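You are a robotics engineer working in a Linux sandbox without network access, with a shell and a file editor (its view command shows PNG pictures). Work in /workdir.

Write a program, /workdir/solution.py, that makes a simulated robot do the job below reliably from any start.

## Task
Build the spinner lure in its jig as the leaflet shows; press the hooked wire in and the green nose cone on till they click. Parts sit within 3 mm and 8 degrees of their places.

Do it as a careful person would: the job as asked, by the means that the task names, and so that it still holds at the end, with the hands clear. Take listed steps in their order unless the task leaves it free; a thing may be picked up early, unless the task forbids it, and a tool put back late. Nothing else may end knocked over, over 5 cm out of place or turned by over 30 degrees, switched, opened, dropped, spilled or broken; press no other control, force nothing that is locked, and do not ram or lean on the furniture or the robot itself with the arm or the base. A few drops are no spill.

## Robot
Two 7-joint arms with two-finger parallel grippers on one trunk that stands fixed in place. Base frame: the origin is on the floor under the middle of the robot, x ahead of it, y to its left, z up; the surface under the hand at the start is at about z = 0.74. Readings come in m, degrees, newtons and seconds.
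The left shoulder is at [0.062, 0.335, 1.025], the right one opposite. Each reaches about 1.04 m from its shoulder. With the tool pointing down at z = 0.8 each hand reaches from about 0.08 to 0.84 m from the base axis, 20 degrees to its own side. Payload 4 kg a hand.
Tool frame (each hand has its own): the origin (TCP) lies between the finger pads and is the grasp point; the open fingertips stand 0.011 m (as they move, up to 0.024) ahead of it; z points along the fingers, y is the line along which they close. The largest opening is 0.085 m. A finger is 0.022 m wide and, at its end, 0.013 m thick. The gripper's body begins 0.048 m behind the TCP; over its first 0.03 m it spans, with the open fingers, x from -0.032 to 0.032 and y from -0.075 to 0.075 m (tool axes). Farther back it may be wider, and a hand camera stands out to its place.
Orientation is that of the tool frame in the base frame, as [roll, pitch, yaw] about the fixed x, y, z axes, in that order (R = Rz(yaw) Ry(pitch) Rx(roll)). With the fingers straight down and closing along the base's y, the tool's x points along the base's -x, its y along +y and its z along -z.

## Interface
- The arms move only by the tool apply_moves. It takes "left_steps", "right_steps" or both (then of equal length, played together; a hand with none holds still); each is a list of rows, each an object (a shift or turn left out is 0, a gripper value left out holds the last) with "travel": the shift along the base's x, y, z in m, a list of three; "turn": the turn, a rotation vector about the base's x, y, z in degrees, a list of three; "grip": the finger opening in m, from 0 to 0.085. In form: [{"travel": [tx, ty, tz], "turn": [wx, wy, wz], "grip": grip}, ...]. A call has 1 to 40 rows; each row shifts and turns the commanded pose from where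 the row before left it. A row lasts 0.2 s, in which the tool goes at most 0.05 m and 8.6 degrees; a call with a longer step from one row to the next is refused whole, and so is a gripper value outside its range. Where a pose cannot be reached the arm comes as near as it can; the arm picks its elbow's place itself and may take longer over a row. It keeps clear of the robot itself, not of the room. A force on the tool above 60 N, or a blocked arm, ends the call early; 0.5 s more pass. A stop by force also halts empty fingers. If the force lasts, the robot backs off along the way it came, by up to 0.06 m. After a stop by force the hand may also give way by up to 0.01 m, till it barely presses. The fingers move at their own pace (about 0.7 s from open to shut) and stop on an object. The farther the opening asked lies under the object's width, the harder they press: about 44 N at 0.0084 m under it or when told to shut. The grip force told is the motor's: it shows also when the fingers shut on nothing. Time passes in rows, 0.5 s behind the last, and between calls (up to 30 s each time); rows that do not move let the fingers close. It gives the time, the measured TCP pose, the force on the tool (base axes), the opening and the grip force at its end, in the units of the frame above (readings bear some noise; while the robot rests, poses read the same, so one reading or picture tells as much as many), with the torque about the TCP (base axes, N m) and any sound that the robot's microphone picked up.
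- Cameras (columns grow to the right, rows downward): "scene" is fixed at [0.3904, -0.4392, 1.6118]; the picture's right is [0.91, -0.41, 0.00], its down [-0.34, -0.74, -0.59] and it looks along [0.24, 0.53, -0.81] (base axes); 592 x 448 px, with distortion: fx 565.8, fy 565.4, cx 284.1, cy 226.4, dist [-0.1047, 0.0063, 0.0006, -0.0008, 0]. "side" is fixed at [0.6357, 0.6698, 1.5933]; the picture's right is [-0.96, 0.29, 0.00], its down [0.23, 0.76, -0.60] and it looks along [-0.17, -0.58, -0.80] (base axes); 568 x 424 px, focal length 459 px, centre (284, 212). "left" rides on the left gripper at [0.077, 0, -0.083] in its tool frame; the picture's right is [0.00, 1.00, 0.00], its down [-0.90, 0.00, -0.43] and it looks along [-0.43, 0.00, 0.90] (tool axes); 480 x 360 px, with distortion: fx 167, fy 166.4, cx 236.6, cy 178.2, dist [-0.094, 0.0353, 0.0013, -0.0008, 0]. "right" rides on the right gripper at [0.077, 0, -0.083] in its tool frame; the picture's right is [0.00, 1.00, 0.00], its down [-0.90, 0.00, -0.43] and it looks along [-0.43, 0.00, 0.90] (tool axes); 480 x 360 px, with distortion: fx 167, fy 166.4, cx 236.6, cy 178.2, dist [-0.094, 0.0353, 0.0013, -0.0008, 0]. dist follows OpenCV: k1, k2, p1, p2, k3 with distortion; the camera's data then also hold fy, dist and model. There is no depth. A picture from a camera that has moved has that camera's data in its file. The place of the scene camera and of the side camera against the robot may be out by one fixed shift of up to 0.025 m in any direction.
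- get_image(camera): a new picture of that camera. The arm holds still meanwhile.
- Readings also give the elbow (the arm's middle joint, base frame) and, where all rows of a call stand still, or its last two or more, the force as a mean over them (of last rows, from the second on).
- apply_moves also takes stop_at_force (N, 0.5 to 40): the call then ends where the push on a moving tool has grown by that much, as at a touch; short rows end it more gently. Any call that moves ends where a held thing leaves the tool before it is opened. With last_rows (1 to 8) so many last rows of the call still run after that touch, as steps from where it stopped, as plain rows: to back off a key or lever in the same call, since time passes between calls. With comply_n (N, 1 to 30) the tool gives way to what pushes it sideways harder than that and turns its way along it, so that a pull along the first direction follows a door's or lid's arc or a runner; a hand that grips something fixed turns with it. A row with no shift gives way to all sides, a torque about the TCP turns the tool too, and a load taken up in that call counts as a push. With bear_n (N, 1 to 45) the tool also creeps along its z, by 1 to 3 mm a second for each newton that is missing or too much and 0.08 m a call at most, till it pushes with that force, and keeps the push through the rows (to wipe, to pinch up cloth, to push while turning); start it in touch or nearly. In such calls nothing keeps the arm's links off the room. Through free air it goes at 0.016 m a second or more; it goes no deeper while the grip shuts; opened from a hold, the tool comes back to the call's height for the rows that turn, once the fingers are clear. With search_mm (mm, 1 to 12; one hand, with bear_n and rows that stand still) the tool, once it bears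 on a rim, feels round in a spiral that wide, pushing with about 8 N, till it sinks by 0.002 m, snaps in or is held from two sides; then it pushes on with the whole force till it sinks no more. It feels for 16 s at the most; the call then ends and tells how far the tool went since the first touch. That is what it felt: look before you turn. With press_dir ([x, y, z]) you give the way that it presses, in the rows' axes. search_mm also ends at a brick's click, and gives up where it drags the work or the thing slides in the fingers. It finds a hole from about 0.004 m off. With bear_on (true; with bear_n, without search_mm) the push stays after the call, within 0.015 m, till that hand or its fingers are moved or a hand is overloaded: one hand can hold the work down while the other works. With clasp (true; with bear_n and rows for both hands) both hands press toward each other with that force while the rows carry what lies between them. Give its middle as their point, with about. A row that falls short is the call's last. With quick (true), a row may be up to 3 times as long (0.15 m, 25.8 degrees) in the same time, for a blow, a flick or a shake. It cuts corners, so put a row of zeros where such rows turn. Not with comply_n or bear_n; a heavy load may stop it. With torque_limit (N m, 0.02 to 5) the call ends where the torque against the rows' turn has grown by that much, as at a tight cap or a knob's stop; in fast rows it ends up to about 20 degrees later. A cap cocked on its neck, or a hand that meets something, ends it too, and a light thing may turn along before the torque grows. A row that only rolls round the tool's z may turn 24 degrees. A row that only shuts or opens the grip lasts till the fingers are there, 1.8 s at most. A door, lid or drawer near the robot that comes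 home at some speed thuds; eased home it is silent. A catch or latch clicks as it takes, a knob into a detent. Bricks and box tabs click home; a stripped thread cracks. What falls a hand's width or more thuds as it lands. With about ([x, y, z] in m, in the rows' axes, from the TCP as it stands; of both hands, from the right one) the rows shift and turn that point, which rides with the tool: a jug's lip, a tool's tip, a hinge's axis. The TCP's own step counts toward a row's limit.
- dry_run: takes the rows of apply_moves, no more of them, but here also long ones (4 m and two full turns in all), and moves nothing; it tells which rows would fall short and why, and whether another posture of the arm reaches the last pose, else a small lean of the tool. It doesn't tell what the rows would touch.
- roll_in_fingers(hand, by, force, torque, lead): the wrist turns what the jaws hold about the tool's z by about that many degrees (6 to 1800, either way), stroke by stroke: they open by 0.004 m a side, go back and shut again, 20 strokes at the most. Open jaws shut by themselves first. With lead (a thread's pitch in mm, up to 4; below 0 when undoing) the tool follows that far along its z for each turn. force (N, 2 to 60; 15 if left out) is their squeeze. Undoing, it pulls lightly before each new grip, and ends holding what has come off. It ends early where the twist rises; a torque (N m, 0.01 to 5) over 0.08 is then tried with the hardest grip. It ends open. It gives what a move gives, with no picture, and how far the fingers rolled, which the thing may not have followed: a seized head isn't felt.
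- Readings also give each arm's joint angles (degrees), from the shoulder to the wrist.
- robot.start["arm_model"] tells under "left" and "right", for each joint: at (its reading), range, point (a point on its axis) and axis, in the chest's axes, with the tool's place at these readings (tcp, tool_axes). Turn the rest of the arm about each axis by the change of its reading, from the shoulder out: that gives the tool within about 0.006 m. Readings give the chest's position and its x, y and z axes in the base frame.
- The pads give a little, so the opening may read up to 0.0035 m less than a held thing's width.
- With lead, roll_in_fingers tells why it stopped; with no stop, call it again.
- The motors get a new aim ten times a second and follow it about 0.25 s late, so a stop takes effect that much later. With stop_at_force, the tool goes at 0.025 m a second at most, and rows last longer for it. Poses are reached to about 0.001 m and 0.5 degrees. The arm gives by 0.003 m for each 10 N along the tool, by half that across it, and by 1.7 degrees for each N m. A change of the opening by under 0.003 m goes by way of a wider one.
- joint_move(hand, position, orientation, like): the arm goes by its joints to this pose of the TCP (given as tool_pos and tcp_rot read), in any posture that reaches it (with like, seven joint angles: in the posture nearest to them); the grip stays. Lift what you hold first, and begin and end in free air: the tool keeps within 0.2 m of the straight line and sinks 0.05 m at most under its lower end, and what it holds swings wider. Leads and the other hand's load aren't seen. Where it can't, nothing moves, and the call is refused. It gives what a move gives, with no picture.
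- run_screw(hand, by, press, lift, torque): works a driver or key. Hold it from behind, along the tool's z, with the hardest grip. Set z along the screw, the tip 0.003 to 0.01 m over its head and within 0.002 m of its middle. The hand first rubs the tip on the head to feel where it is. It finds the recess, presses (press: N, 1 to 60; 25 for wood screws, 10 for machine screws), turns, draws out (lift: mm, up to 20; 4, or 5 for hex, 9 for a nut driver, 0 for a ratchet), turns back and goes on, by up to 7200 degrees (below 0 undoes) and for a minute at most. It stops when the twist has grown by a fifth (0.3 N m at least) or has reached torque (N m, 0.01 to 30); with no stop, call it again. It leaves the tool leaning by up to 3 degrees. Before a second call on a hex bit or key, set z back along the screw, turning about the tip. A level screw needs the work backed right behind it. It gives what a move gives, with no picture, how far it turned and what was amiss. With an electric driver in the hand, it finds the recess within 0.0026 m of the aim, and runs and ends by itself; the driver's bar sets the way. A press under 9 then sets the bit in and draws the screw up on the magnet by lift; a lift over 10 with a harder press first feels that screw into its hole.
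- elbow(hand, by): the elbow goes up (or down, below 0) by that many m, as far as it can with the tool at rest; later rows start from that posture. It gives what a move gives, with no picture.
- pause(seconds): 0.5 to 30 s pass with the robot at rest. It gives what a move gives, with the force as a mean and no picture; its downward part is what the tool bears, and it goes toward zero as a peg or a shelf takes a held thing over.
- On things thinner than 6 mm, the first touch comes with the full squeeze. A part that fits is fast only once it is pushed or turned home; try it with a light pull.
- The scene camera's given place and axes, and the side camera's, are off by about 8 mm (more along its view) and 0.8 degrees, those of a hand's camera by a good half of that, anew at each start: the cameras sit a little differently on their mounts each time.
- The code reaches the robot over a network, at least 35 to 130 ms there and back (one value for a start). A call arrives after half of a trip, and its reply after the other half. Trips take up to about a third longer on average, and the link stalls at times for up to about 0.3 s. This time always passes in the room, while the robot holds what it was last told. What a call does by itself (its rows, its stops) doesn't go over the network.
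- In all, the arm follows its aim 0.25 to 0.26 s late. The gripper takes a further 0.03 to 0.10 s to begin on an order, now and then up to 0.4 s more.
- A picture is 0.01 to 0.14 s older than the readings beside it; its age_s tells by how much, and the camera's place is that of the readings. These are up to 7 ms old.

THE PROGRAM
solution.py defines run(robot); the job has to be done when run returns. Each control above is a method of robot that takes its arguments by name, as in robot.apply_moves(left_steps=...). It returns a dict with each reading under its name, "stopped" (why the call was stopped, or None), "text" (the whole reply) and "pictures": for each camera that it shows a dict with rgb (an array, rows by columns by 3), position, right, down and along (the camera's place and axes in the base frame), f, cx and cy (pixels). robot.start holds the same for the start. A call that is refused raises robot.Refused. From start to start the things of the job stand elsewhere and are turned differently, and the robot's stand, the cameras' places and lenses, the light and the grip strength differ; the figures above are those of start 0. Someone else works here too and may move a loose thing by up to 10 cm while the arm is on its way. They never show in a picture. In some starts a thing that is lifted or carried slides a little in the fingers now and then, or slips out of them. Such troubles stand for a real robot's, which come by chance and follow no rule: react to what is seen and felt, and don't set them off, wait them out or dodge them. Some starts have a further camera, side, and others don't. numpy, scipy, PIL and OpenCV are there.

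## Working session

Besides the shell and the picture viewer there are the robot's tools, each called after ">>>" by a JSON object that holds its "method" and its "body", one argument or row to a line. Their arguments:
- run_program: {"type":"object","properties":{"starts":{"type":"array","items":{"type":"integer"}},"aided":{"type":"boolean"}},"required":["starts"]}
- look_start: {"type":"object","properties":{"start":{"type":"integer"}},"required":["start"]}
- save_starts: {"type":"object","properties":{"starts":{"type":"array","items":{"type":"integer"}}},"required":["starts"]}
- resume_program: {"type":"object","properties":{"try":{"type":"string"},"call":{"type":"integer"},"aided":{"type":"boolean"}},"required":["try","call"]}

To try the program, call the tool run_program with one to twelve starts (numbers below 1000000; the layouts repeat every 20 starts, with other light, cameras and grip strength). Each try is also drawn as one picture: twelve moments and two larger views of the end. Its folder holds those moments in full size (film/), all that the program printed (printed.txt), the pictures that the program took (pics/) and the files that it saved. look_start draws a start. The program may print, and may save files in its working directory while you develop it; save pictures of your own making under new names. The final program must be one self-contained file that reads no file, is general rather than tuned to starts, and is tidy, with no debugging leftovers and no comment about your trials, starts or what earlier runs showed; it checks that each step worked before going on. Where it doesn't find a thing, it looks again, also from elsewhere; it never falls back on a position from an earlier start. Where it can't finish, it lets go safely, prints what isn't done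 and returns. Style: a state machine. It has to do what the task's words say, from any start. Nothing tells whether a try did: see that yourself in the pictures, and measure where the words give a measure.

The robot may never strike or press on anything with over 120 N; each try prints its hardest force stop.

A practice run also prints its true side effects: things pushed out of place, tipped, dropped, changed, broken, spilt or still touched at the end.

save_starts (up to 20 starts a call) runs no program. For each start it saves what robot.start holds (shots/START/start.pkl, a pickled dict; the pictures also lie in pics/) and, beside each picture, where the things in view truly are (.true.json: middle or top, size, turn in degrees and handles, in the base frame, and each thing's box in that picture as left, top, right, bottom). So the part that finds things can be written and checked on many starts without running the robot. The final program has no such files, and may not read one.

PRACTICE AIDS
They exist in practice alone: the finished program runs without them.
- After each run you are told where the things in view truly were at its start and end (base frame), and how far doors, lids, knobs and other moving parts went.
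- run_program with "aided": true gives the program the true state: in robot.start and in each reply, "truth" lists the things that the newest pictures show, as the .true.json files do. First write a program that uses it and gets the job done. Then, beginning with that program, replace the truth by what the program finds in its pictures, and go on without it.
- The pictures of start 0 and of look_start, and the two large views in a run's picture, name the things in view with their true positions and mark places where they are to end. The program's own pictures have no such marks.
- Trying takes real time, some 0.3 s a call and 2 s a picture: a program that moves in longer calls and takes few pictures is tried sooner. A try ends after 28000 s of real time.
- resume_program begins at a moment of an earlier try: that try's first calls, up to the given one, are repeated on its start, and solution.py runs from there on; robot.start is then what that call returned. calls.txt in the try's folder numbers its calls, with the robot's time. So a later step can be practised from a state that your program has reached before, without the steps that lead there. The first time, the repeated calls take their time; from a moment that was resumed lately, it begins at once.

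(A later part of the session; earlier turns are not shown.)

```bash
cd /workdir/dev; cat m_job.py
```

```text
# -------------------------------------------------------------------- the job

TABLE_Z = 0.74
WIRE_IN_JIG = Pose([0, BEND, 0.024], frame(UP, -EY))
HOVER, OPEN_FOR_WIRE = 0.015, 0.04
MOST_SETBACKS = 24


def seat_of(part):
    """A part's place on the finished lure, in the wire's frame."""
    below = PARTS[:PARTS.index(part)]
    return Pose([0, 0, COLLAR_HALF + 0.001 + 2 * sum(other.half for other in below) + part.half])


def about(heading, spread=25):
    return [heading, heading - spread, heading + spread]


class Builder:
    """The job as a state machine: each state is a method that returns the next, or None at the end."""

    def __init__(self, robot):
        self.room = Room(TABLE_Z)
        self.arms = self.left, self.right = Arm(robot, "left", self.room), Arm(robot, "right", self.room)
        self.left.other, self.right.other = self.right, self.left
        self.todo, self.places = [WIRE, *PARTS], {}
        self.tried, self.laid, self.doubts, self.setbacks = [], [], [], 0
        self.board = self.jig = self.leaflets = self.wire = self.ground = self.blades = None
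        self.views, self.stuck = {}, False

    @property
    def thing(self):
        return self.todo[0]

    @property
    def on_wire(self):
        """Whether the next part was last seen on the standing wire, or over it."""
        pose = self.places.get(self.thing)
        return bool(self.wire and pose and pose.p[2] > self.wire.p[2] and norm((pose.p - self.wire.p)[:2]) < 0.03)

    @property
    def on_pin(self):
        """Whether the next thing was last seen to overlap the top of one of the board's pins."""
        balls, tops = balls_at(self.places[self.thing], self.thing.balls), self.board.out(PINS[:, :3] + 1.5 * MM * UP)
        return bool(np.any(norm(tops[:, None] - balls[:, :3]) < balls[:, 3]))

    @property
    def clicked(self):
        """Whether a click has been heard since the work on the next thing began."""
        return any("snap" in arm.sounds for arm in self.arms)

    def run(self):
        state = self.find_workplace
        while state is not None:
            try:
                state = state()
            except Exception as trouble:
                print(f"Setback: {trouble}.")
                state = None if state in (self.give_up, self.finish) else self.again(self.recover)

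    def again(self, state):
        """A state that repeats some work, as long as there have not been too many such."""
        self.setbacks += 1
        return state if self.setbacks <= MOST_SETBACKS else self.give_up

    # -- states that find things

    def find_workplace(self):
        """Look over the table from high up for the leaflets, the jig and the parts board."""
        self.room.put("low things", Pose([0.7, 0, TABLE_Z]), [1.1, 2.4, 0.14])
        self.room.put("tall things", Pose([0.9, 0, TABLE_Z]), [0.6, 2.4, 0.56])
        self.views = {arm: [arm.look()] for arm in self.arms}
        for x, y, z in ((0.45, 0.3, 1.12), (0.38, 0.2, 1.05), (0.42, 0.45, 1.15)):
            for arm, side in zip(self.arms, (1, -1)):
                arm.go(Pose([x, side * y, z], leaning(-90 * side, 25)))
                self.views[arm].append(arm.look())
            views = self.views[self.left] + self.views[self.right]
            self.note_leaflets(find_leaflets(views, TABLE_Z))
            jig = find_jig(views, TABLE_Z)
            self.board = jig and find_board(views, jig, TABLE_Z)
            if self.board and self.leaflets:
                break
        else:
            raise Trouble("the board, the jig or the leaflet is not to be seen")
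        del self.room.boxes["low things"]
        self.room.put("parts", Pose([0.55, 0, TABLE_Z]), [0.8, 2.4, 0.08])
        self.room.put("tall things", Pose([jig.p[0] + 0.52, jig.p[1] - 0.85, TABLE_Z]), [0.6, 1.0, 0.56])
        self.note_jig(jig)
        return self.calibrate_hands

    def calibrate_hands(self):
        """Find from the board's edges how each hand's camera sits."""
        middle = self.board.p
        self.park(self.left)
        for offset, heading, slants in ((-0.13, 135, (0, 12)), (-0.1, 85, (32, 22)), (-0.15, 45, (8, 0))):
            self.views[self.right] += self.right.look_at(
                middle + offset * EY, (0.23, 0.27), about(heading, 15), slants, (10,))
        self.park(self.right)
        scan = self.scan()
        self.views[self.left] += scan
        for arm in (self.right, self.left):
            board, misfit = calibrate(arm, self.views[arm], self.board)
            if misfit > 0.6:
                raise Trouble(f"the {arm.side} camera does not show the board's edges plainly")
        views = self.views[self.left] + self.views[self.right]
        self.note_leaflets([fit_leaflet(views, leaflet) for leaflet in self.leaflets])
        self.refit_jig(views)
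        self.note_board(facing_holder(scan, board), scan)
        return self.locate

    def locate(self):
        """Look closely at the next thing where it was last seen."""
        if self.thing not in self.places:
            return self.search
        guess, board = self.places[self.thing], self.board
        views = self.thing.inspect(self.left, guess, self.ground)
        if len(views) < 2:
            self.park(self.left)
            views += self.thing.inspect(self.right, guess, self.ground)
            self.park(self.right)
        views = views or self.look_round(guess)
        if not views:
            return self.search
        if min(board_sides(views, board), default=1) < 0.3:
            self.survey()
            if norm(self.board.p - board.p) > 0.008:
                return self.again(self.locate)
        pose, plain = self.thing.fit(views, guess, self.ground)
        if plain < (0.7 if self.doubts_at(guess) else 1):
            self.doubts.append(guess.p)
            return self.search
        self.places[self.thing] = pose
        if self.on_wire:
            sits = self.in_seat(self.thing, pose) and (self.thing is not CONE or self.clicked)
            return self.again(self.accept if sits else self.pick)
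        self.stuck |= self.on_pin
        return self.pick if (plain >= 1 or self.laid) and not self.stuck else self.set_aside

    def search(self):
        """Look for the next thing round its last place, then all over the table."""
        thing, last = self.thing, self.places.pop(self.thing, None)
        if last is not None and self.doubts_at(last) < 2:
            self.note_places(self.look_round(last), [thing])
        if thing not in self.places:
            views = self.survey()
            if thing not in self.places or self.doubts_at(self.places[thing]) > 1:
                self.note_places(views + self.scan_wider(), [thing])
        if thing not in self.places:
            self.setbacks += 6
            raise Trouble(f"the {thing.name} is not to be seen")
        return self.again(self.locate)

    # -- states that take things

    def pick(self):
        """Take the next thing with the left hand, in a way that serves for fitting it."""
        thing, pose = self.thing, self.places[self.thing]
        if thing is CONE and angle(pose.z, UP) > 15 and len(self.laid) < 3 and not self.on_wire:
            return self.set_aside
        plan = self.handing_plan if thing is WIRE else self.threading_plan
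        grasp = reachable(self.left, self.weighed(thing.grasps), 5.5 + 1.5 * len(self.tried),
                          lambda grasp: plan(self.held_by(grasp), grasp.q)[0])
        if grasp is None:
            return self.set_aside
        self.take(self.left, grasp)
        return self.hand_over if thing is WIRE else self.thread

    def set_aside(self):
        """Carry a thing that lies awkwardly, or sticks, to a free place on the board, and stand it up there."""
        grasps = self.weighed(self.thing.carrying_grasps)
        for grasp in grasps:
            grasp.cost += layings(self.thing, self.held_by(grasp), grasp.narrowest)[0][0]
            grasp.cost += self.stuck * angle(grasp.pose.z, -UP) / 8
        for limit, arm in itertools.product((14, 40), self.arms):
            self.park(arm.other)
            grasp = reachable(arm, grasps, limit)
            if grasp is not None:
                self.take(arm, grasp)
                self.lay_down(arm)
                self.park(self.right)
                return self.again(self.locate)
        self.setbacks += 6
        raise Trouble(f"the fingers have no way to the {self.thing.name}")

    def hand_over(self):
        """The right hand takes the wire by its tip, along its shaft."""
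        left, right = self.arms
        _, offer, left_q, hold, right_q = self.handing_plan(left.held, left.q)
        if offer is None:
            raise Trouble("the hands cannot meet")
        left.go(left.tool_for(offer), left_q)
        right.grip(OPEN_FOR_WIRE)
        right.go((offer @ hold).moved(0.05 * offer.z), right_q)
        views = [left.look(), right.look()]
        right.shift(0.03 * frame(offer.z, UP)[:, 0])
        wire = self.refit_load(left, views + [right.look()])
        goal = wire @ hold
        right.settle(goal.moved(0.04 * wire.z))
        try:
            if not right.creep(right.aim.moved(-0.04 * wire.z), 0.004):
                raise Trouble("the right hand met something on its way to the wire")
            right.settle(goal)
            right.take(WIRE, wire, 2 * WIRE_RADIUS, 2 * WIRE_RADIUS)
        except Trouble:
            right.release(OPEN_FOR_WIRE)
            right.shift(0.05 * wire.z)
            raise
        left.release(left.gap + 0.024)
        left.shift(-0.06 * left.pose.z)
        self.park(left, 0.0)
        return self.insert

    # -- states that build

    def insert(self):
        """Stand the wire in the jig's slot and press it in till it clicks."""
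        right, depth = self.right, -WIRE_FOOT - WIRE_IN_JIG.p[2]
        for attempt in range(4):
            hover = (self.jig @ WIRE_IN_JIG).moved((depth + HOVER) * UP)
            if attempt == 0:
                right.go(right.tool_for(hover.moved(0.012 * UP)))
            right.settle(right.tool_for(hover))
            views = self.watch_slot(hover)
            self.refit_load(right, [right.look(), *views])
            if not self.refit_jig(views):
                continue
            seated = self.jig @ WIRE_IN_JIG
            right.settle(right.tool_for(seated.moved((depth + 0.003) * UP)))
            if not right.shift(-0.012 * UP, 0.001, stop_at_force=4):
                right.shift((seated.p[2] + 0.004 - right.load.p[2]) * UP, 0.002, stop_at_force=7)
            right.check_hold()
            if right.load.p[2] < seated.p[2] + 0.008 and self.press(right, 16):
                right.release(0.02)
                right.shift(0.06 * UP)
                self.note_wire(seated)
                return self.next_thing
            right.shift((hover.p[2] - right.load.p[2]) * UP, 0.005)
        raise Trouble("the wire does not click into the jig")

    def check_wire(self):
        """See whether the wire, which has left the hand over the jig, stands in the slot."""
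        views = self.watch_slot(self.wire)
        self.refit_jig(views)
        seated = self.jig @ WIRE_IN_JIG
        wire, score = fit_wire(views, seated, 0.003, (3, 3, 3), hook=False)
        if score < 0.2:
            self.forget_wire()
            return self.search
        self.note_wire(seated if self.clicked else wire)
        return self.next_thing if self.clicked else self.tamp

    def thread(self):
        """Bring the part over the wire's tip, and feel it onto the wire."""
        part, left = self.thing, self.left
        _, turned, q = self.threading_plan(left.held, left.q)
        if turned is None:
            raise Trouble(f"the {part.name} cannot be brought over the wire")

        def over_tip(height):
            return left.tool_for(self.wire @ Pose((WIRE_TIP + height + part.half) * UP, turned))

        left.carry(over_tip(2 * HOVER), q)
        for attempt in range(3):
            left.settle(over_tip(HOVER))
            left.check_hold()
            views = self.watch(heading_of(left.pose.z) + 180) + [left.look()]
            if not self.refit_wire(views, seat_of(part).p[2] - part.half):
                self.park(self.right)
                return self.again(self.thread)
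            if angle(self.refit_load(left, views, attempt > 0).z, UP) > 15:
                left.rise()
                return self.again(self.thread)
            left.settle(over_tip(0.0025), 0.3 * MM)
            left.feel_down()
            left.check_hold()
            *aside, height = self.wire.into(left.load.p)
            if self.clicked or (norm(aside) < 0.0035 and height - part.half < WIRE_TIP - 0.0035):
                return self.press_cone if part is CONE else self.slide_down
            left.shift((over_tip(HOVER).p[2] - left.pose.p[2]) * UP, 0.005)
        raise Trouble(f"the {part.name} does not go onto the wire")

    def slide_down(self):
        """Lower the threaded part along the wire, and let it go."""
        left, seat = self.left, self.wire @ seat_of(self.thing)
        if left.load.p[2] > seat.p[2] + 0.005:
            left.creep(left.aim.moved((seat.p[2] + 0.0015 - left.load.p[2]) * UP), 0.004, (4, 5, 7))
        self.let_go_at_wire()
        return self.check

    def press_cone(self):
        """Turn the cone's eye into line with the slot, and press the cone onto the wire's tip till it clicks."""
        left = self.left
        cone = fit_eye([left.look()], left.load.moved((self.wire.p - left.load.p) * [0.5, 0.5, 0]), CONE.half)
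        if abs(self.skew(cone)) > 5.5:
            left.line(Pose(cone.p, turn(UP, -self.skew(cone))) @ left.aim.moved(-cone.p))
        self.press(left, 18)
        self.let_go_at_wire()
        return self.check

    def tamp(self):
        """Press with the right hand's shut fingers on the top of the wire or the cone, which has yet to click."""
        right, height = self.right, WIRE_TIP if self.thing is WIRE else seat_of(CONE).p[2] + CONE.half + 0.006
        over = self.wire.out(height * UP) + (tip_reach(0) + 0.04) * UP
        self.park(self.left)
        right.prepare(0)
        if right.go_cheapest([(0, Pose(over, leaning(heading, 0))) for heading in ALL_ROUND], 0.008) is None:
            raise Trouble(f"the right hand does not get over the {self.thing.name}")
        right.settle(right.aim.moved(-0.025 * UP))
        right.shift(-0.014 * UP, 0.001, stop_at_force=4)
        self.press(right, 25)
        right.shift(0.05 * UP)
        self.park(right)
        if self.thing is WIRE:
            return self.again(self.check_wire)
        return self.check if self.clicked else self.again(self.pick)

    def check(self):
        """See that the part sits in its place on the wire."""
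        part = self.thing
        pose = self.seated(part, [self.right.look(), self.left.look()])
        if pose is None:
            self.park(self.left, 0.0)
            views = self.watch(90) + [self.left.look()]
            self.refit_wire(views, seat_of(part).p[2] + part.half)
< truncated lines 325-460 >
... is bare above a height. Tells whether it has about stayed."""
        before, jig = self.wire, self.seen_jig(views)
        wire, seen = fit_shaft(views, jig @ WIRE_IN_JIG if jig else before, bare + 0.002)
        if jig is None and seen < 0.5:
            raise Trouble("the wire in the jig is not to be seen")
        self.note_wire(wire)
        return norm(wire.p - before.p) < 0.012

    def refit_load(self, arm, views, may_have_rolled=True):
        """Measure anew how a hand holds its thing, where the pictures show it, and give the thing's pose."""
        arm.check_hold()
        arm.hold(arm.thing.fit_held(views, arm.load, arm.pose if may_have_rolled else None) or arm.load)
        return arm.load

    def in_seat(self, part, pose):
        """Whether a pose is the part's place on the wire."""
        return norm((pose.p - (self.wire @ seat_of(part)).p) * [1, 1, 0.5]) < 0.004

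    def seated(self, part, views):
        """The part's pose if the pictures show it in its place on the wire, else None."""
        pose = part.fit_seated(views, self.wire @ seat_of(part))
        return pose if pose and self.in_seat(part, pose) else None

    def doubts_at(self, pose):
        """How often a close look has failed to show the next thing at a place."""
        return sum(norm((pose.p - doubt)[:2]) < 0.008 for doubt in self.doubts)

    def skew(self, pose):
        """By how many degrees a part on the wire is turned out of line with the slot."""
        return (heading_of(pose.x) - heading_of(self.wire.x) + 90) % 180 - 90

    # -- looking

    def look_round(self, pose):
        """Pictures from three sides of the table round a place."""
        return [view for heading in (-90, -20, 50) for view in self.left.look_at(
            [*pose.p[:2], TABLE_Z], (0.24, 0.28, 0.33), about(heading), (15, 5, 25), (15,))]

    def scan(self):
        """Pictures of the board and of the table round it."""
        stops = ((0.13, -90, 17), (0, -90, 17), (-0.15, -90, 17), (-0.08, -25, 25), (0.08, 10, 0))
        views = [view for offset, heading, slant in stops for view in self.left.look_at(
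            self.board.p + offset * EY, (0.26, 0.3), about(heading, 12), (slant, slant / 2), (15,))]
        return views or [self.left.look()]

    def survey(self):
        """Find the board and the loose things anew, and give the pictures."""
        views = self.scan()
        board = fit_board(views, find_board(views, self.jig, TABLE_Z) or self.board)
        self.note_board(max(half_turns(board), key=lambda board: board.x @ self.board.x), views)
        return views

    def scan_wider(self):
        """Pictures of the table round the jig and far from the board, by both hands."""
        views = []
        for arm, middle, shifts in ((self.left, self.board.p, itertools.product((-0.17, 0.2), (-0.12, 0.15))),
                                    (self.left, self.jig.p, ((0.12, 0.05), (-0.12, 0.05))),
                                    (self.right, self.jig.p, ((0.13, -0.03), (0, -0.15), (-0.13, -0.06)))):
            self.park(arm.other)
            for shift in shifts:
                views += arm.look_at([*(middle[:2] + shift), TABLE_Z], (0.26, 0.3), ALL_ROUND, (10, 25), (15,))
        self.park(self.right)
        return views

    def watch_slot(self, wire):
        """Up to two pictures by the left hand of the jig and of a wire that is upright in or over its slot."""
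        points = np.vstack([wire.out([[BEND, 0, -0.05], [0, 0, 0.04]]), self.jig.p])
        return [view for side in (1, -1) for view in self.left.look_at(
            points, (0.16, 0.19), heading_of(wire.x) + side * np.array([40, 52, 28, 64]), (55, 45, 35))]

    def watch(self, heading):
        """Up to two pictures of the wire's tip by the right hand, from either side of a heading."""
        points = self.wire.out([[0, 0, WIRE_TIP], [0, 0, WIRE_TIP + 0.045], [0, 0, -0.04]])
        views = []
        for turns in ([38, 26, 50, 14, 0, -20, -40, -60, 70], [-76, -64, -52, -40, 64, 52, 40]):
            views += self.right.look_at(points, (0.17, 0.2), heading + np.array(turns), (60, 50, 40), (12, 22))
            heading = heading_of(views[0].camera.z) if views else heading + 38
        return views

    def seen_from_above(self, part, slants, rises):
        """The pose of a part on the wire, measured from over it."""
        wanted = (self.wire @ seat_of(part)).p, (0.16, 0.19), ALL_ROUND, slants, rises
        self.left.rise()
        views = self.left.look_at(*wanted) + [self.right.look()]
        if len(views) < 2:
            self.park(self.left)
            views += self.right.look_at(*wanted)
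            self.park(self.right)
        pose = self.seated(part, views)
        if pose is None:
            raise Trouble(f"the {part.name} is not to be seen on the wire")
        return pose

    # -- plans

    def weighed(self, maker):
        """The grasps that a maker gives for the next thing, with a higher cost for those like one that was tried."""
        grasps = maker(Room(TABLE_Z) if self.on_wire else self.room, self.places[self.thing], self.neighbours())
        for grasp, tried in itertools.product(grasps, self.tried):
            grasp.cost += 2 * (norm(grasp.pose.p - tried.p) < 0.012 and norm(turn_between(grasp.pose.R, tried.R)) < 25)
        return grasps

    def held_by(self, grasp):
        """How the hand would hold the next thing."""
        return self.thing.gripped(grasp.pose.inv() @ self.places[self.thing], grasp.narrowest)

    def handing_plan(self, held, near):
        """How to hand over a wire that is held like this: cost, wire pose, left posture, right hold and posture."""
        best = (np.inf, None, None, None, None)
        for heading, slant in itertools.product(about(-90), (45, 35, 55)):
            offer = Pose(self.jig.p + [0, 0.09, 0.085], frame(bearing(heading, slant), UP) @ frame(UP, -held.R[2]).T)
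            left, right = self.left.imagined(self.left.q, 0.012), self.right.imagined(self.right.q, OPEN_FOR_WIRE)
            left.q, cost = left.posture(offer @ held.inv(), near=near)
            if left.q is None or cost > best[0]:
                continue
            right.other = left
            for way in (1, -1):
                hold = Pose([0, 0, WIRE_TIP - 0.008], frame(-UP, way * EX))
                q, more = right.posture((offer @ hold).moved(0.05 * offer.z), 0.005)
                near = None if q is None else right.kin.refined(q, offer @ hold)
                if near is not None and right.clearance(near, reaching=True) > -0.008 and cost + more < best[0]:
                    best = (cost + more, offer, left.q, hold, q)
        return best

    def threading_plan(self, held, near):
        """How to thread a part that is held like this: cost, the part's axes on the wire, and the posture."""
        part, best = self.thing, (np.inf, None, None)
        lean = heading_of(self.wire.x) + heading_of(held.R[2])
        for yaw in (0, 180) if part.keyed else [heading - lean for heading in about(-90)]:
            turned = turn(UP, yaw)
            tool = self.wire @ Pose([0, 0, WIRE_TIP + 2 * HOVER + part.half], turned) @ held.inv()
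            q, cost = self.left.posture(tool, 0.004, near, part.width)
            cost += (angle(level(lean + yaw), -EY) / 40) ** 2
            if cost < best[0]:
                best = (cost, turned, q)
        return best

    # -- moves

    def park(self, arm, beyond=0.25):
        """Take a hand out of the other's way, to its own side of the workplace."""
        side, y = (1, self.board.p[1]) if arm is self.left else (-1, self.jig.p[1])
        for x, z in ((0.38, 1.0), (0.33, 1.08), (0.45, 1.12)):
            pose = Pose([x, y + side * beyond, z], leaning(-70 * side, 20))
            if norm(arm.pose.p - pose.p) < 0.01:
                return
            q, _ = arm.posture(pose, 0.02, arm.q)
            if q is not None:
                return arm.go(pose, q)

    def approach(self, arm, grasp):
        """Bring the opened hand over a grasp."""
        self.tried.append(grasp.pose)
        arm.prepare(grasp.opening)
        arm.go(grasp.above, grasp.q)

    def take(self, arm, grasp):
        """Come down on the next thing, shut the fingers on it and lift it."""
        thing, pose = self.thing, self.places[self.thing]
        self.approach(arm, grasp)
        seen = thing.fit_held([arm.look()], pose)
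        if (seen is None or norm((seen.p - pose.p) * [1, 1, 0.4]) > 0.005) and not self.doubts_at(pose):
            self.doubts.append(pose.p)
            raise Trouble(f"the {thing.name} no longer lies where it was seen")
        if arm.creep(grasp.pose.moved(0.008 * UP), 0.005):
            arm.settle(grasp.pose.moved(0.008 * UP))
            if not arm.creep(arm.aim.moved(-0.008 * UP), 0.002) or arm.force[2] > 1.8:
                arm.shift(0.0007 * UP)
        if norm(arm.pose.p - grasp.pose.p) > 0.003:
            raise Trouble(f"the fingers met something over the {thing.name}")
        arm.take(thing, pose, grasp.narrowest, grasp.width)
        low = arm.aim
        if self.stuck:
            self.pull_free(arm)
        elif any(arm.pull(lift) > 1.8 for lift in (0.006, 0.006)):
            self.leave_stuck(arm, low)
        to_tip = WIRE_TIP - self.wire.into(pose.p)[2] if self.on_wire else 0
        arm.line(low.moved(max(0.06, to_tip + 0.03) * UP))
        arm.check_hold()

    def leave_stuck(self, arm, low):
        """Go back down with a thing that does not come up, and let go of it."""
        arm.line(low)
        arm.release(arm.gap + LET_GO)
        self.stuck = True
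        raise Trouble(f"the {self.thing.name} sticks where it lies")

    def hold_board(self, arm, beside):
        """Keep the board pressed down with a hand's shut fingers, near a point. Tells whether that could be done."""
        others, lift, options = self.neighbours(), 0.04 * UP, []
        for spot in self.board.out(level_grid((-0.06, -0.1), (0.061, 0.101), 0.004, 0.02).reshape(-1, 3)):
            way = beside - spot
            for turned, tilt in itertools.product(about(heading_of(way), 35), (-15, -30, -45, 45)):
                axes = leaning(turned + 180 * (tilt < 0), tilt)
                low = Pose(spot - tip_reach(0) * axes[:, 2], axes)
                if 0.06 < norm(way) < 0.16 and hand_room(low, [0], others) > 0.006:
                    options.append((20 * norm(spot - self.board.p) + 10 * norm(way) + abs(tilt) / 30, low.moved(lift)))
        arm.prepare(0)
        above = arm.go_cheapest(options, 0.004, arm.gets_down(lift))
        if above is None or not arm.creep(above.moved(0.007 * UP - lift), 0.005):
            return False
        arm.rows([{}] * 8, bear_n=22, bear_on=True, press_dir=[0, 0, -1])
        arm.aim = arm.pose
        return True

    def pull_free(self, arm):
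        """Pull the gripped thing off a pin while the other hand holds the board, but not so far that it slips out."""
        low, height, self.stuck = arm.aim, arm.pose.p[2], False
        if not self.hold_board(arm.other, arm.load.p):
            arm.release(arm.gap + LET_GO)
            raise Trouble(f"the {arm.other.side} hand has no way to hold the board")
        for _ in range(12):
            pull = arm.pull(0.001)
            if pull > 20 or arm.pose.p[2] > height + 0.005:
                break
        if pull > 3:
            self.leave_stuck(arm, low)
        arm.shift(0.012 * UP)
        arm.other.shift(0.05 * UP)
        self.park(arm.other)

    def press(self, arm, most):
        """Press down in small steps till there is a click, and take the push off again. Tells whether there was."""
        for _ in range(24):
            if self.clicked or arm.force[2] > most:
                break
            arm.shift(-0.001 * UP)
        arm.shift((arm.pose.p[2] - arm.aim.p[2]) * UP)
        return self.clicked

    def let_go_at_wire(self):
        """Open the left hand and draw it back from the wire."""
        arm = self.left
        back = -level(heading_of(arm.pose.z))
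        self.places[arm.thing] = arm.load
        arm.release(arm.gap + 0.016)
        arm.shift(0.03 * back + 0.012 * UP, 0.01)
        arm.shift(0.035 * back + 0.03 * UP)

    def free_hands(self):
        for arm in self.arms:
            if arm.thing is not None:
                self.places[arm.thing] = arm.load
            if arm.thing is not None and not arm.has_hold():
                arm.release(arm.width + 0.012)
            arm.rise()
        for arm in self.arms:
            if arm.thing is not None:
                self.lay_down(arm)

    def free_spots(self):
        """Spots on the board and on the table beside the jig, each with a cost. What has not served costs more."""
        obstacles = np.vstack([self.board.out(HOLDER_PLACE)] + [
            pose.out(thing.balls[:, :3]) for thing, pose in self.places.items() if thing is not self.thing])
        on_board = self.board.out(level_grid((-0.025, -0.11), (0.026, 0.091), 0, 0.025).reshape(-1, 3))
        on_table = level_grid(self.jig.p[:2] - [0, 0.15], self.jig.p[:2] + 0.16, TABLE_Z, 0.03).reshape(-1, 3)
        on_table = on_table[np.min(self.room.distances(on_table, ["parts"])[1:], 0) > 0.05]
        found = []
        for spots, cost in ((on_board, 0), (on_table, 10 * norm(on_table - self.board.p) + 1.5)):
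            costs = cost + 100 * np.maximum(0.07 - norm(spots[:, None] - obstacles).min(1), 0)
            for laid in self.laid:
                costs += 3 * (norm(spots - laid) < 0.035) + 3 * (np.abs(spots[:, 2] - laid[2]) < MM)
            found += [(costs[i], spots[i]) for i in np.argsort(costs, kind="stable")[:18:3]]
        return found

    def lay_down(self, arm):
        """Put the held thing on a free spot, as near as may be to how it should lie."""
        thing, others, lift = arm.thing, self.neighbours(), 0.045 * UP
        self.park(arm.other)
        for _ in range(3):
            options, spots = [], {}
            for (cost, tool), (more, spot), heading in itertools.product(layings(thing, arm.held, arm.gap)[:3],
                                                                         self.free_spots(), ALL_ROUND):
                low = Pose(spot, turn(UP, heading)) @ tool
                if hand_room(low, [arm.gap + LET_GO], others) > 0.003:
                    options.append((3 * cost + more, low.moved(lift)))
                    spots[options[-1][1]] = spot
            above = arm.go_cheapest(options, 0.002, arm.gets_down(lift))
            if above is None:
                raise Trouble(f"there is no way to lay the {thing.name} down")
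            self.laid.append(spots[above])
            if arm.creep(above.moved(0.008 * UP - lift), 0.005):
                arm.creep(arm.aim.moved(-0.0085 * UP), 0.001, (2.5, 3))
                break
            arm.rise()
        self.places[thing] = arm.load
        arm.release(arm.gap + LET_GO)
        arm.shift(-0.015 * arm.pose.z, 0.005)
        arm.rise()


def run(robot):
    Builder(robot).run()
```

```bash
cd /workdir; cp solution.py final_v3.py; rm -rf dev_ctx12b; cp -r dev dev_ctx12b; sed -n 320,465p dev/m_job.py
```

```text
        pose = self.seated(part, [self.right.look(), self.left.look()])
        if pose is None:
            self.park(self.left, 0.0)
            views = self.watch(90) + [self.left.look()]
            self.refit_wire(views, seat_of(part).p[2] + part.half)
            pose = self.seated(part, views)
        if pose is None:
            self.park(self.right)
            return self.locate
        self.places[part] = pose
        return self.accept

    def accept(self):
        """Go on from a part that has been seen in its place, to what else must be true of it."""
        self.note_wire(self.wire)
        if self.thing is CONE and not self.clicked:
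            return self.check_eye
        return self.check_blades if self.thing.keyed else self.next_thing

    def check_eye(self):
        """See whether the cone, which is on the wire and has yet to click, has its eye along the slot."""
        self.places[CONE] = self.seen_from_above(CONE, (0, 10), (32, 20, 5))
        return self.again(self.tamp if abs(self.skew(self.places[CONE])) < 5.5 else self.pick)

    def check_blades(self):
        """See that the propeller, which spins freely on the wire, lies along the slot."""
        self.blades = self.seen_from_above(PROPELLER, (14, 24), (22, 10))
        in_line = abs(self.skew(self.blades)) < 4 + min(self.setbacks / 4, 2.5)
        return self.next_thing if in_line else self.again(self.straighten)

    def straighten(self):
        """Close the fingers loosely round one of the propeller's blades, which turns it toward the slot's line."""
        left, skew = self.left, self.skew(self.blades)
        heading = heading_of(self.blades.x) - np.clip(skew + 1.5 * np.sign(skew), -30, 30)
        wanted = Pose((self.wire @ seat_of(PROPELLER)).p, turn(UP, heading))
        grasp = reachable(left, PROPELLER.guiding_grasps(wanted), 12)
        if grasp is None:
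            raise Trouble("the fingers have no way to the propeller's blades")
        self.approach(left, grasp)
        if left.creep(grasp.pose, 0.005):
            left.settle(grasp.pose)
            left.grip(grasp.width)
            left.grip(grasp.opening)
        left.line(grasp.above, 0.015)
        return self.check_blades

    def next_thing(self):
        print(f"The {self.thing.name} is in place.")
        self.places.pop(self.todo.pop(0), None)
        self.tried, self.laid, self.setbacks, self.stuck = [], [], 0, False
        self.left.sounds = self.right.sounds = ""
        self.doubts.clear()
        self.left.rise()
        self.park(self.right)
        return self.locate if self.todo else self.finish

    # -- states that recover and end

    def recover(self):
        """Lay down what the hands hold, and take up the job again."""
        right = self.right
        if right.thing is WIRE and not right.has_hold() and norm((right.load.p - self.jig.p)[:2]) < 0.025:
            self.note_wire(self.jig @ WIRE_IN_JIG)
        self.free_hands()
        if self.ground is None:
            return self.find_workplace
        for arm in self.arms:
            self.park(arm)
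        if not self.todo:
            return self.finish
        if self.thing is WIRE and self.wire:
            return self.check_wire
        return self.check if self.on_wire else self.locate

    def give_up(self):
        print("Not done: " + ", ".join(f"fitting the {thing.name}" for thing in self.todo) + ".")
        self.free_hands()

    def finish(self):
        print("The lure is built.")
        self.park(self.left)

    # -- what is known of the room

    def note_board(self, board, views):
        self.board, self.ground = board, Ground(board, self.jig, TABLE_Z, self.doubts)
        self.room.put("board", board.moved(-BOARD_SIZE[2] / 2 * UP), BOARD_SIZE + 0.001)
        self.room.put("holder", board @ Pose(HOLDER_PLACE), HOLDER_SIZE + 0.002)
        self.note_places(views, self.todo)

    def note_leaflets(self, leaflets):
        self.leaflets = leaflets
        body = Pose(LEAFLET_LEAN @ (LEAFLET_SIZE * [0.5, 0, 0.5]), LEAFLET_LEAN)
        self.room.put_screens([leaflet @ body for leaflet in leaflets], LEAFLET_SIZE + 0.012)

    def note_jig(self, jig):
        self.jig = jig
        self.room.put("plate", jig.moved((PLATE_SIZE[2] / 2 - JIG_HEIGHT) * UP), PLATE_SIZE - 0.001)
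        self.room.put("block", jig.moved(-JIG_HEIGHT / 2 * UP), [0.03, 0.06, JIG_HEIGHT])

    def note_wire(self, wire):
        self.wire = wire
        self.note_jig(wire @ WIRE_IN_JIG.inv())
        cone = 0.017 * (self.thing is CONE and self.on_wire)
        self.room.put("hook", wire @ Pose([0.008, 0, 0.005]), [0.044, 0.028, 0.06])
        self.room.put("shaft", wire.moved((0.075 + cone / 2) * UP), [0.02, 0.02, 0.08 + cone])
        if PROPELLER not in self.todo[1:]:
            self.room.put("blades", wire @ seat_of(PROPELLER), [0.06, 0.028, 0.022])

    def forget_wire(self):
        self.wire = None
        del self.room.boxes["hook"], self.room.boxes["shaft"]

    def note_places(self, views, things):
        for thing in things:
            pose = thing.find(views, self.ground) if views else None
            if pose is not None:
                self.places[thing] = pose

    def neighbours(self):
        """Balls that cover the other loose things and the board's pins."""
        return np.vstack([balls_at(self.board, PINS)] + [
            balls_at(pose, thing.balls) for thing, pose in self.places.items() if thing is not self.thing])

    def seen_jig(self, views):
        """The jig's pose in new pictures, or None."""
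        if not views:
            return None
        jig, seen = fit_jig(views, self.jig, 0.005)
        return jig if seen > 0.8 else find_jig(views, TABLE_Z)

    def refit_jig(self, views):
        """Measure the jig's place anew. Tells whether it was about where it had been."""
        before, jig = self.jig, self.seen_jig(views)
        if jig is None:
            raise Trouble("the jig is not to be seen")
        self.note_jig(jig)
        return norm(jig.p - before.p) < 0.012

    def refit_wire(self, views, bare):
        """Measure the place of the standing wire, which is bare above a height. Tells whether it has about stayed."""
        before, jig = self.wire, self.seen_jig(views)
        wire, seen = fit_shaft(views, jig @ WIRE_IN_JIG if jig else before, bare + 0.002)
        if jig is None and seen < 0.5:
            raise Trouble("the wire in the jig is not to be seen")
        self.note_wire(wire)
```

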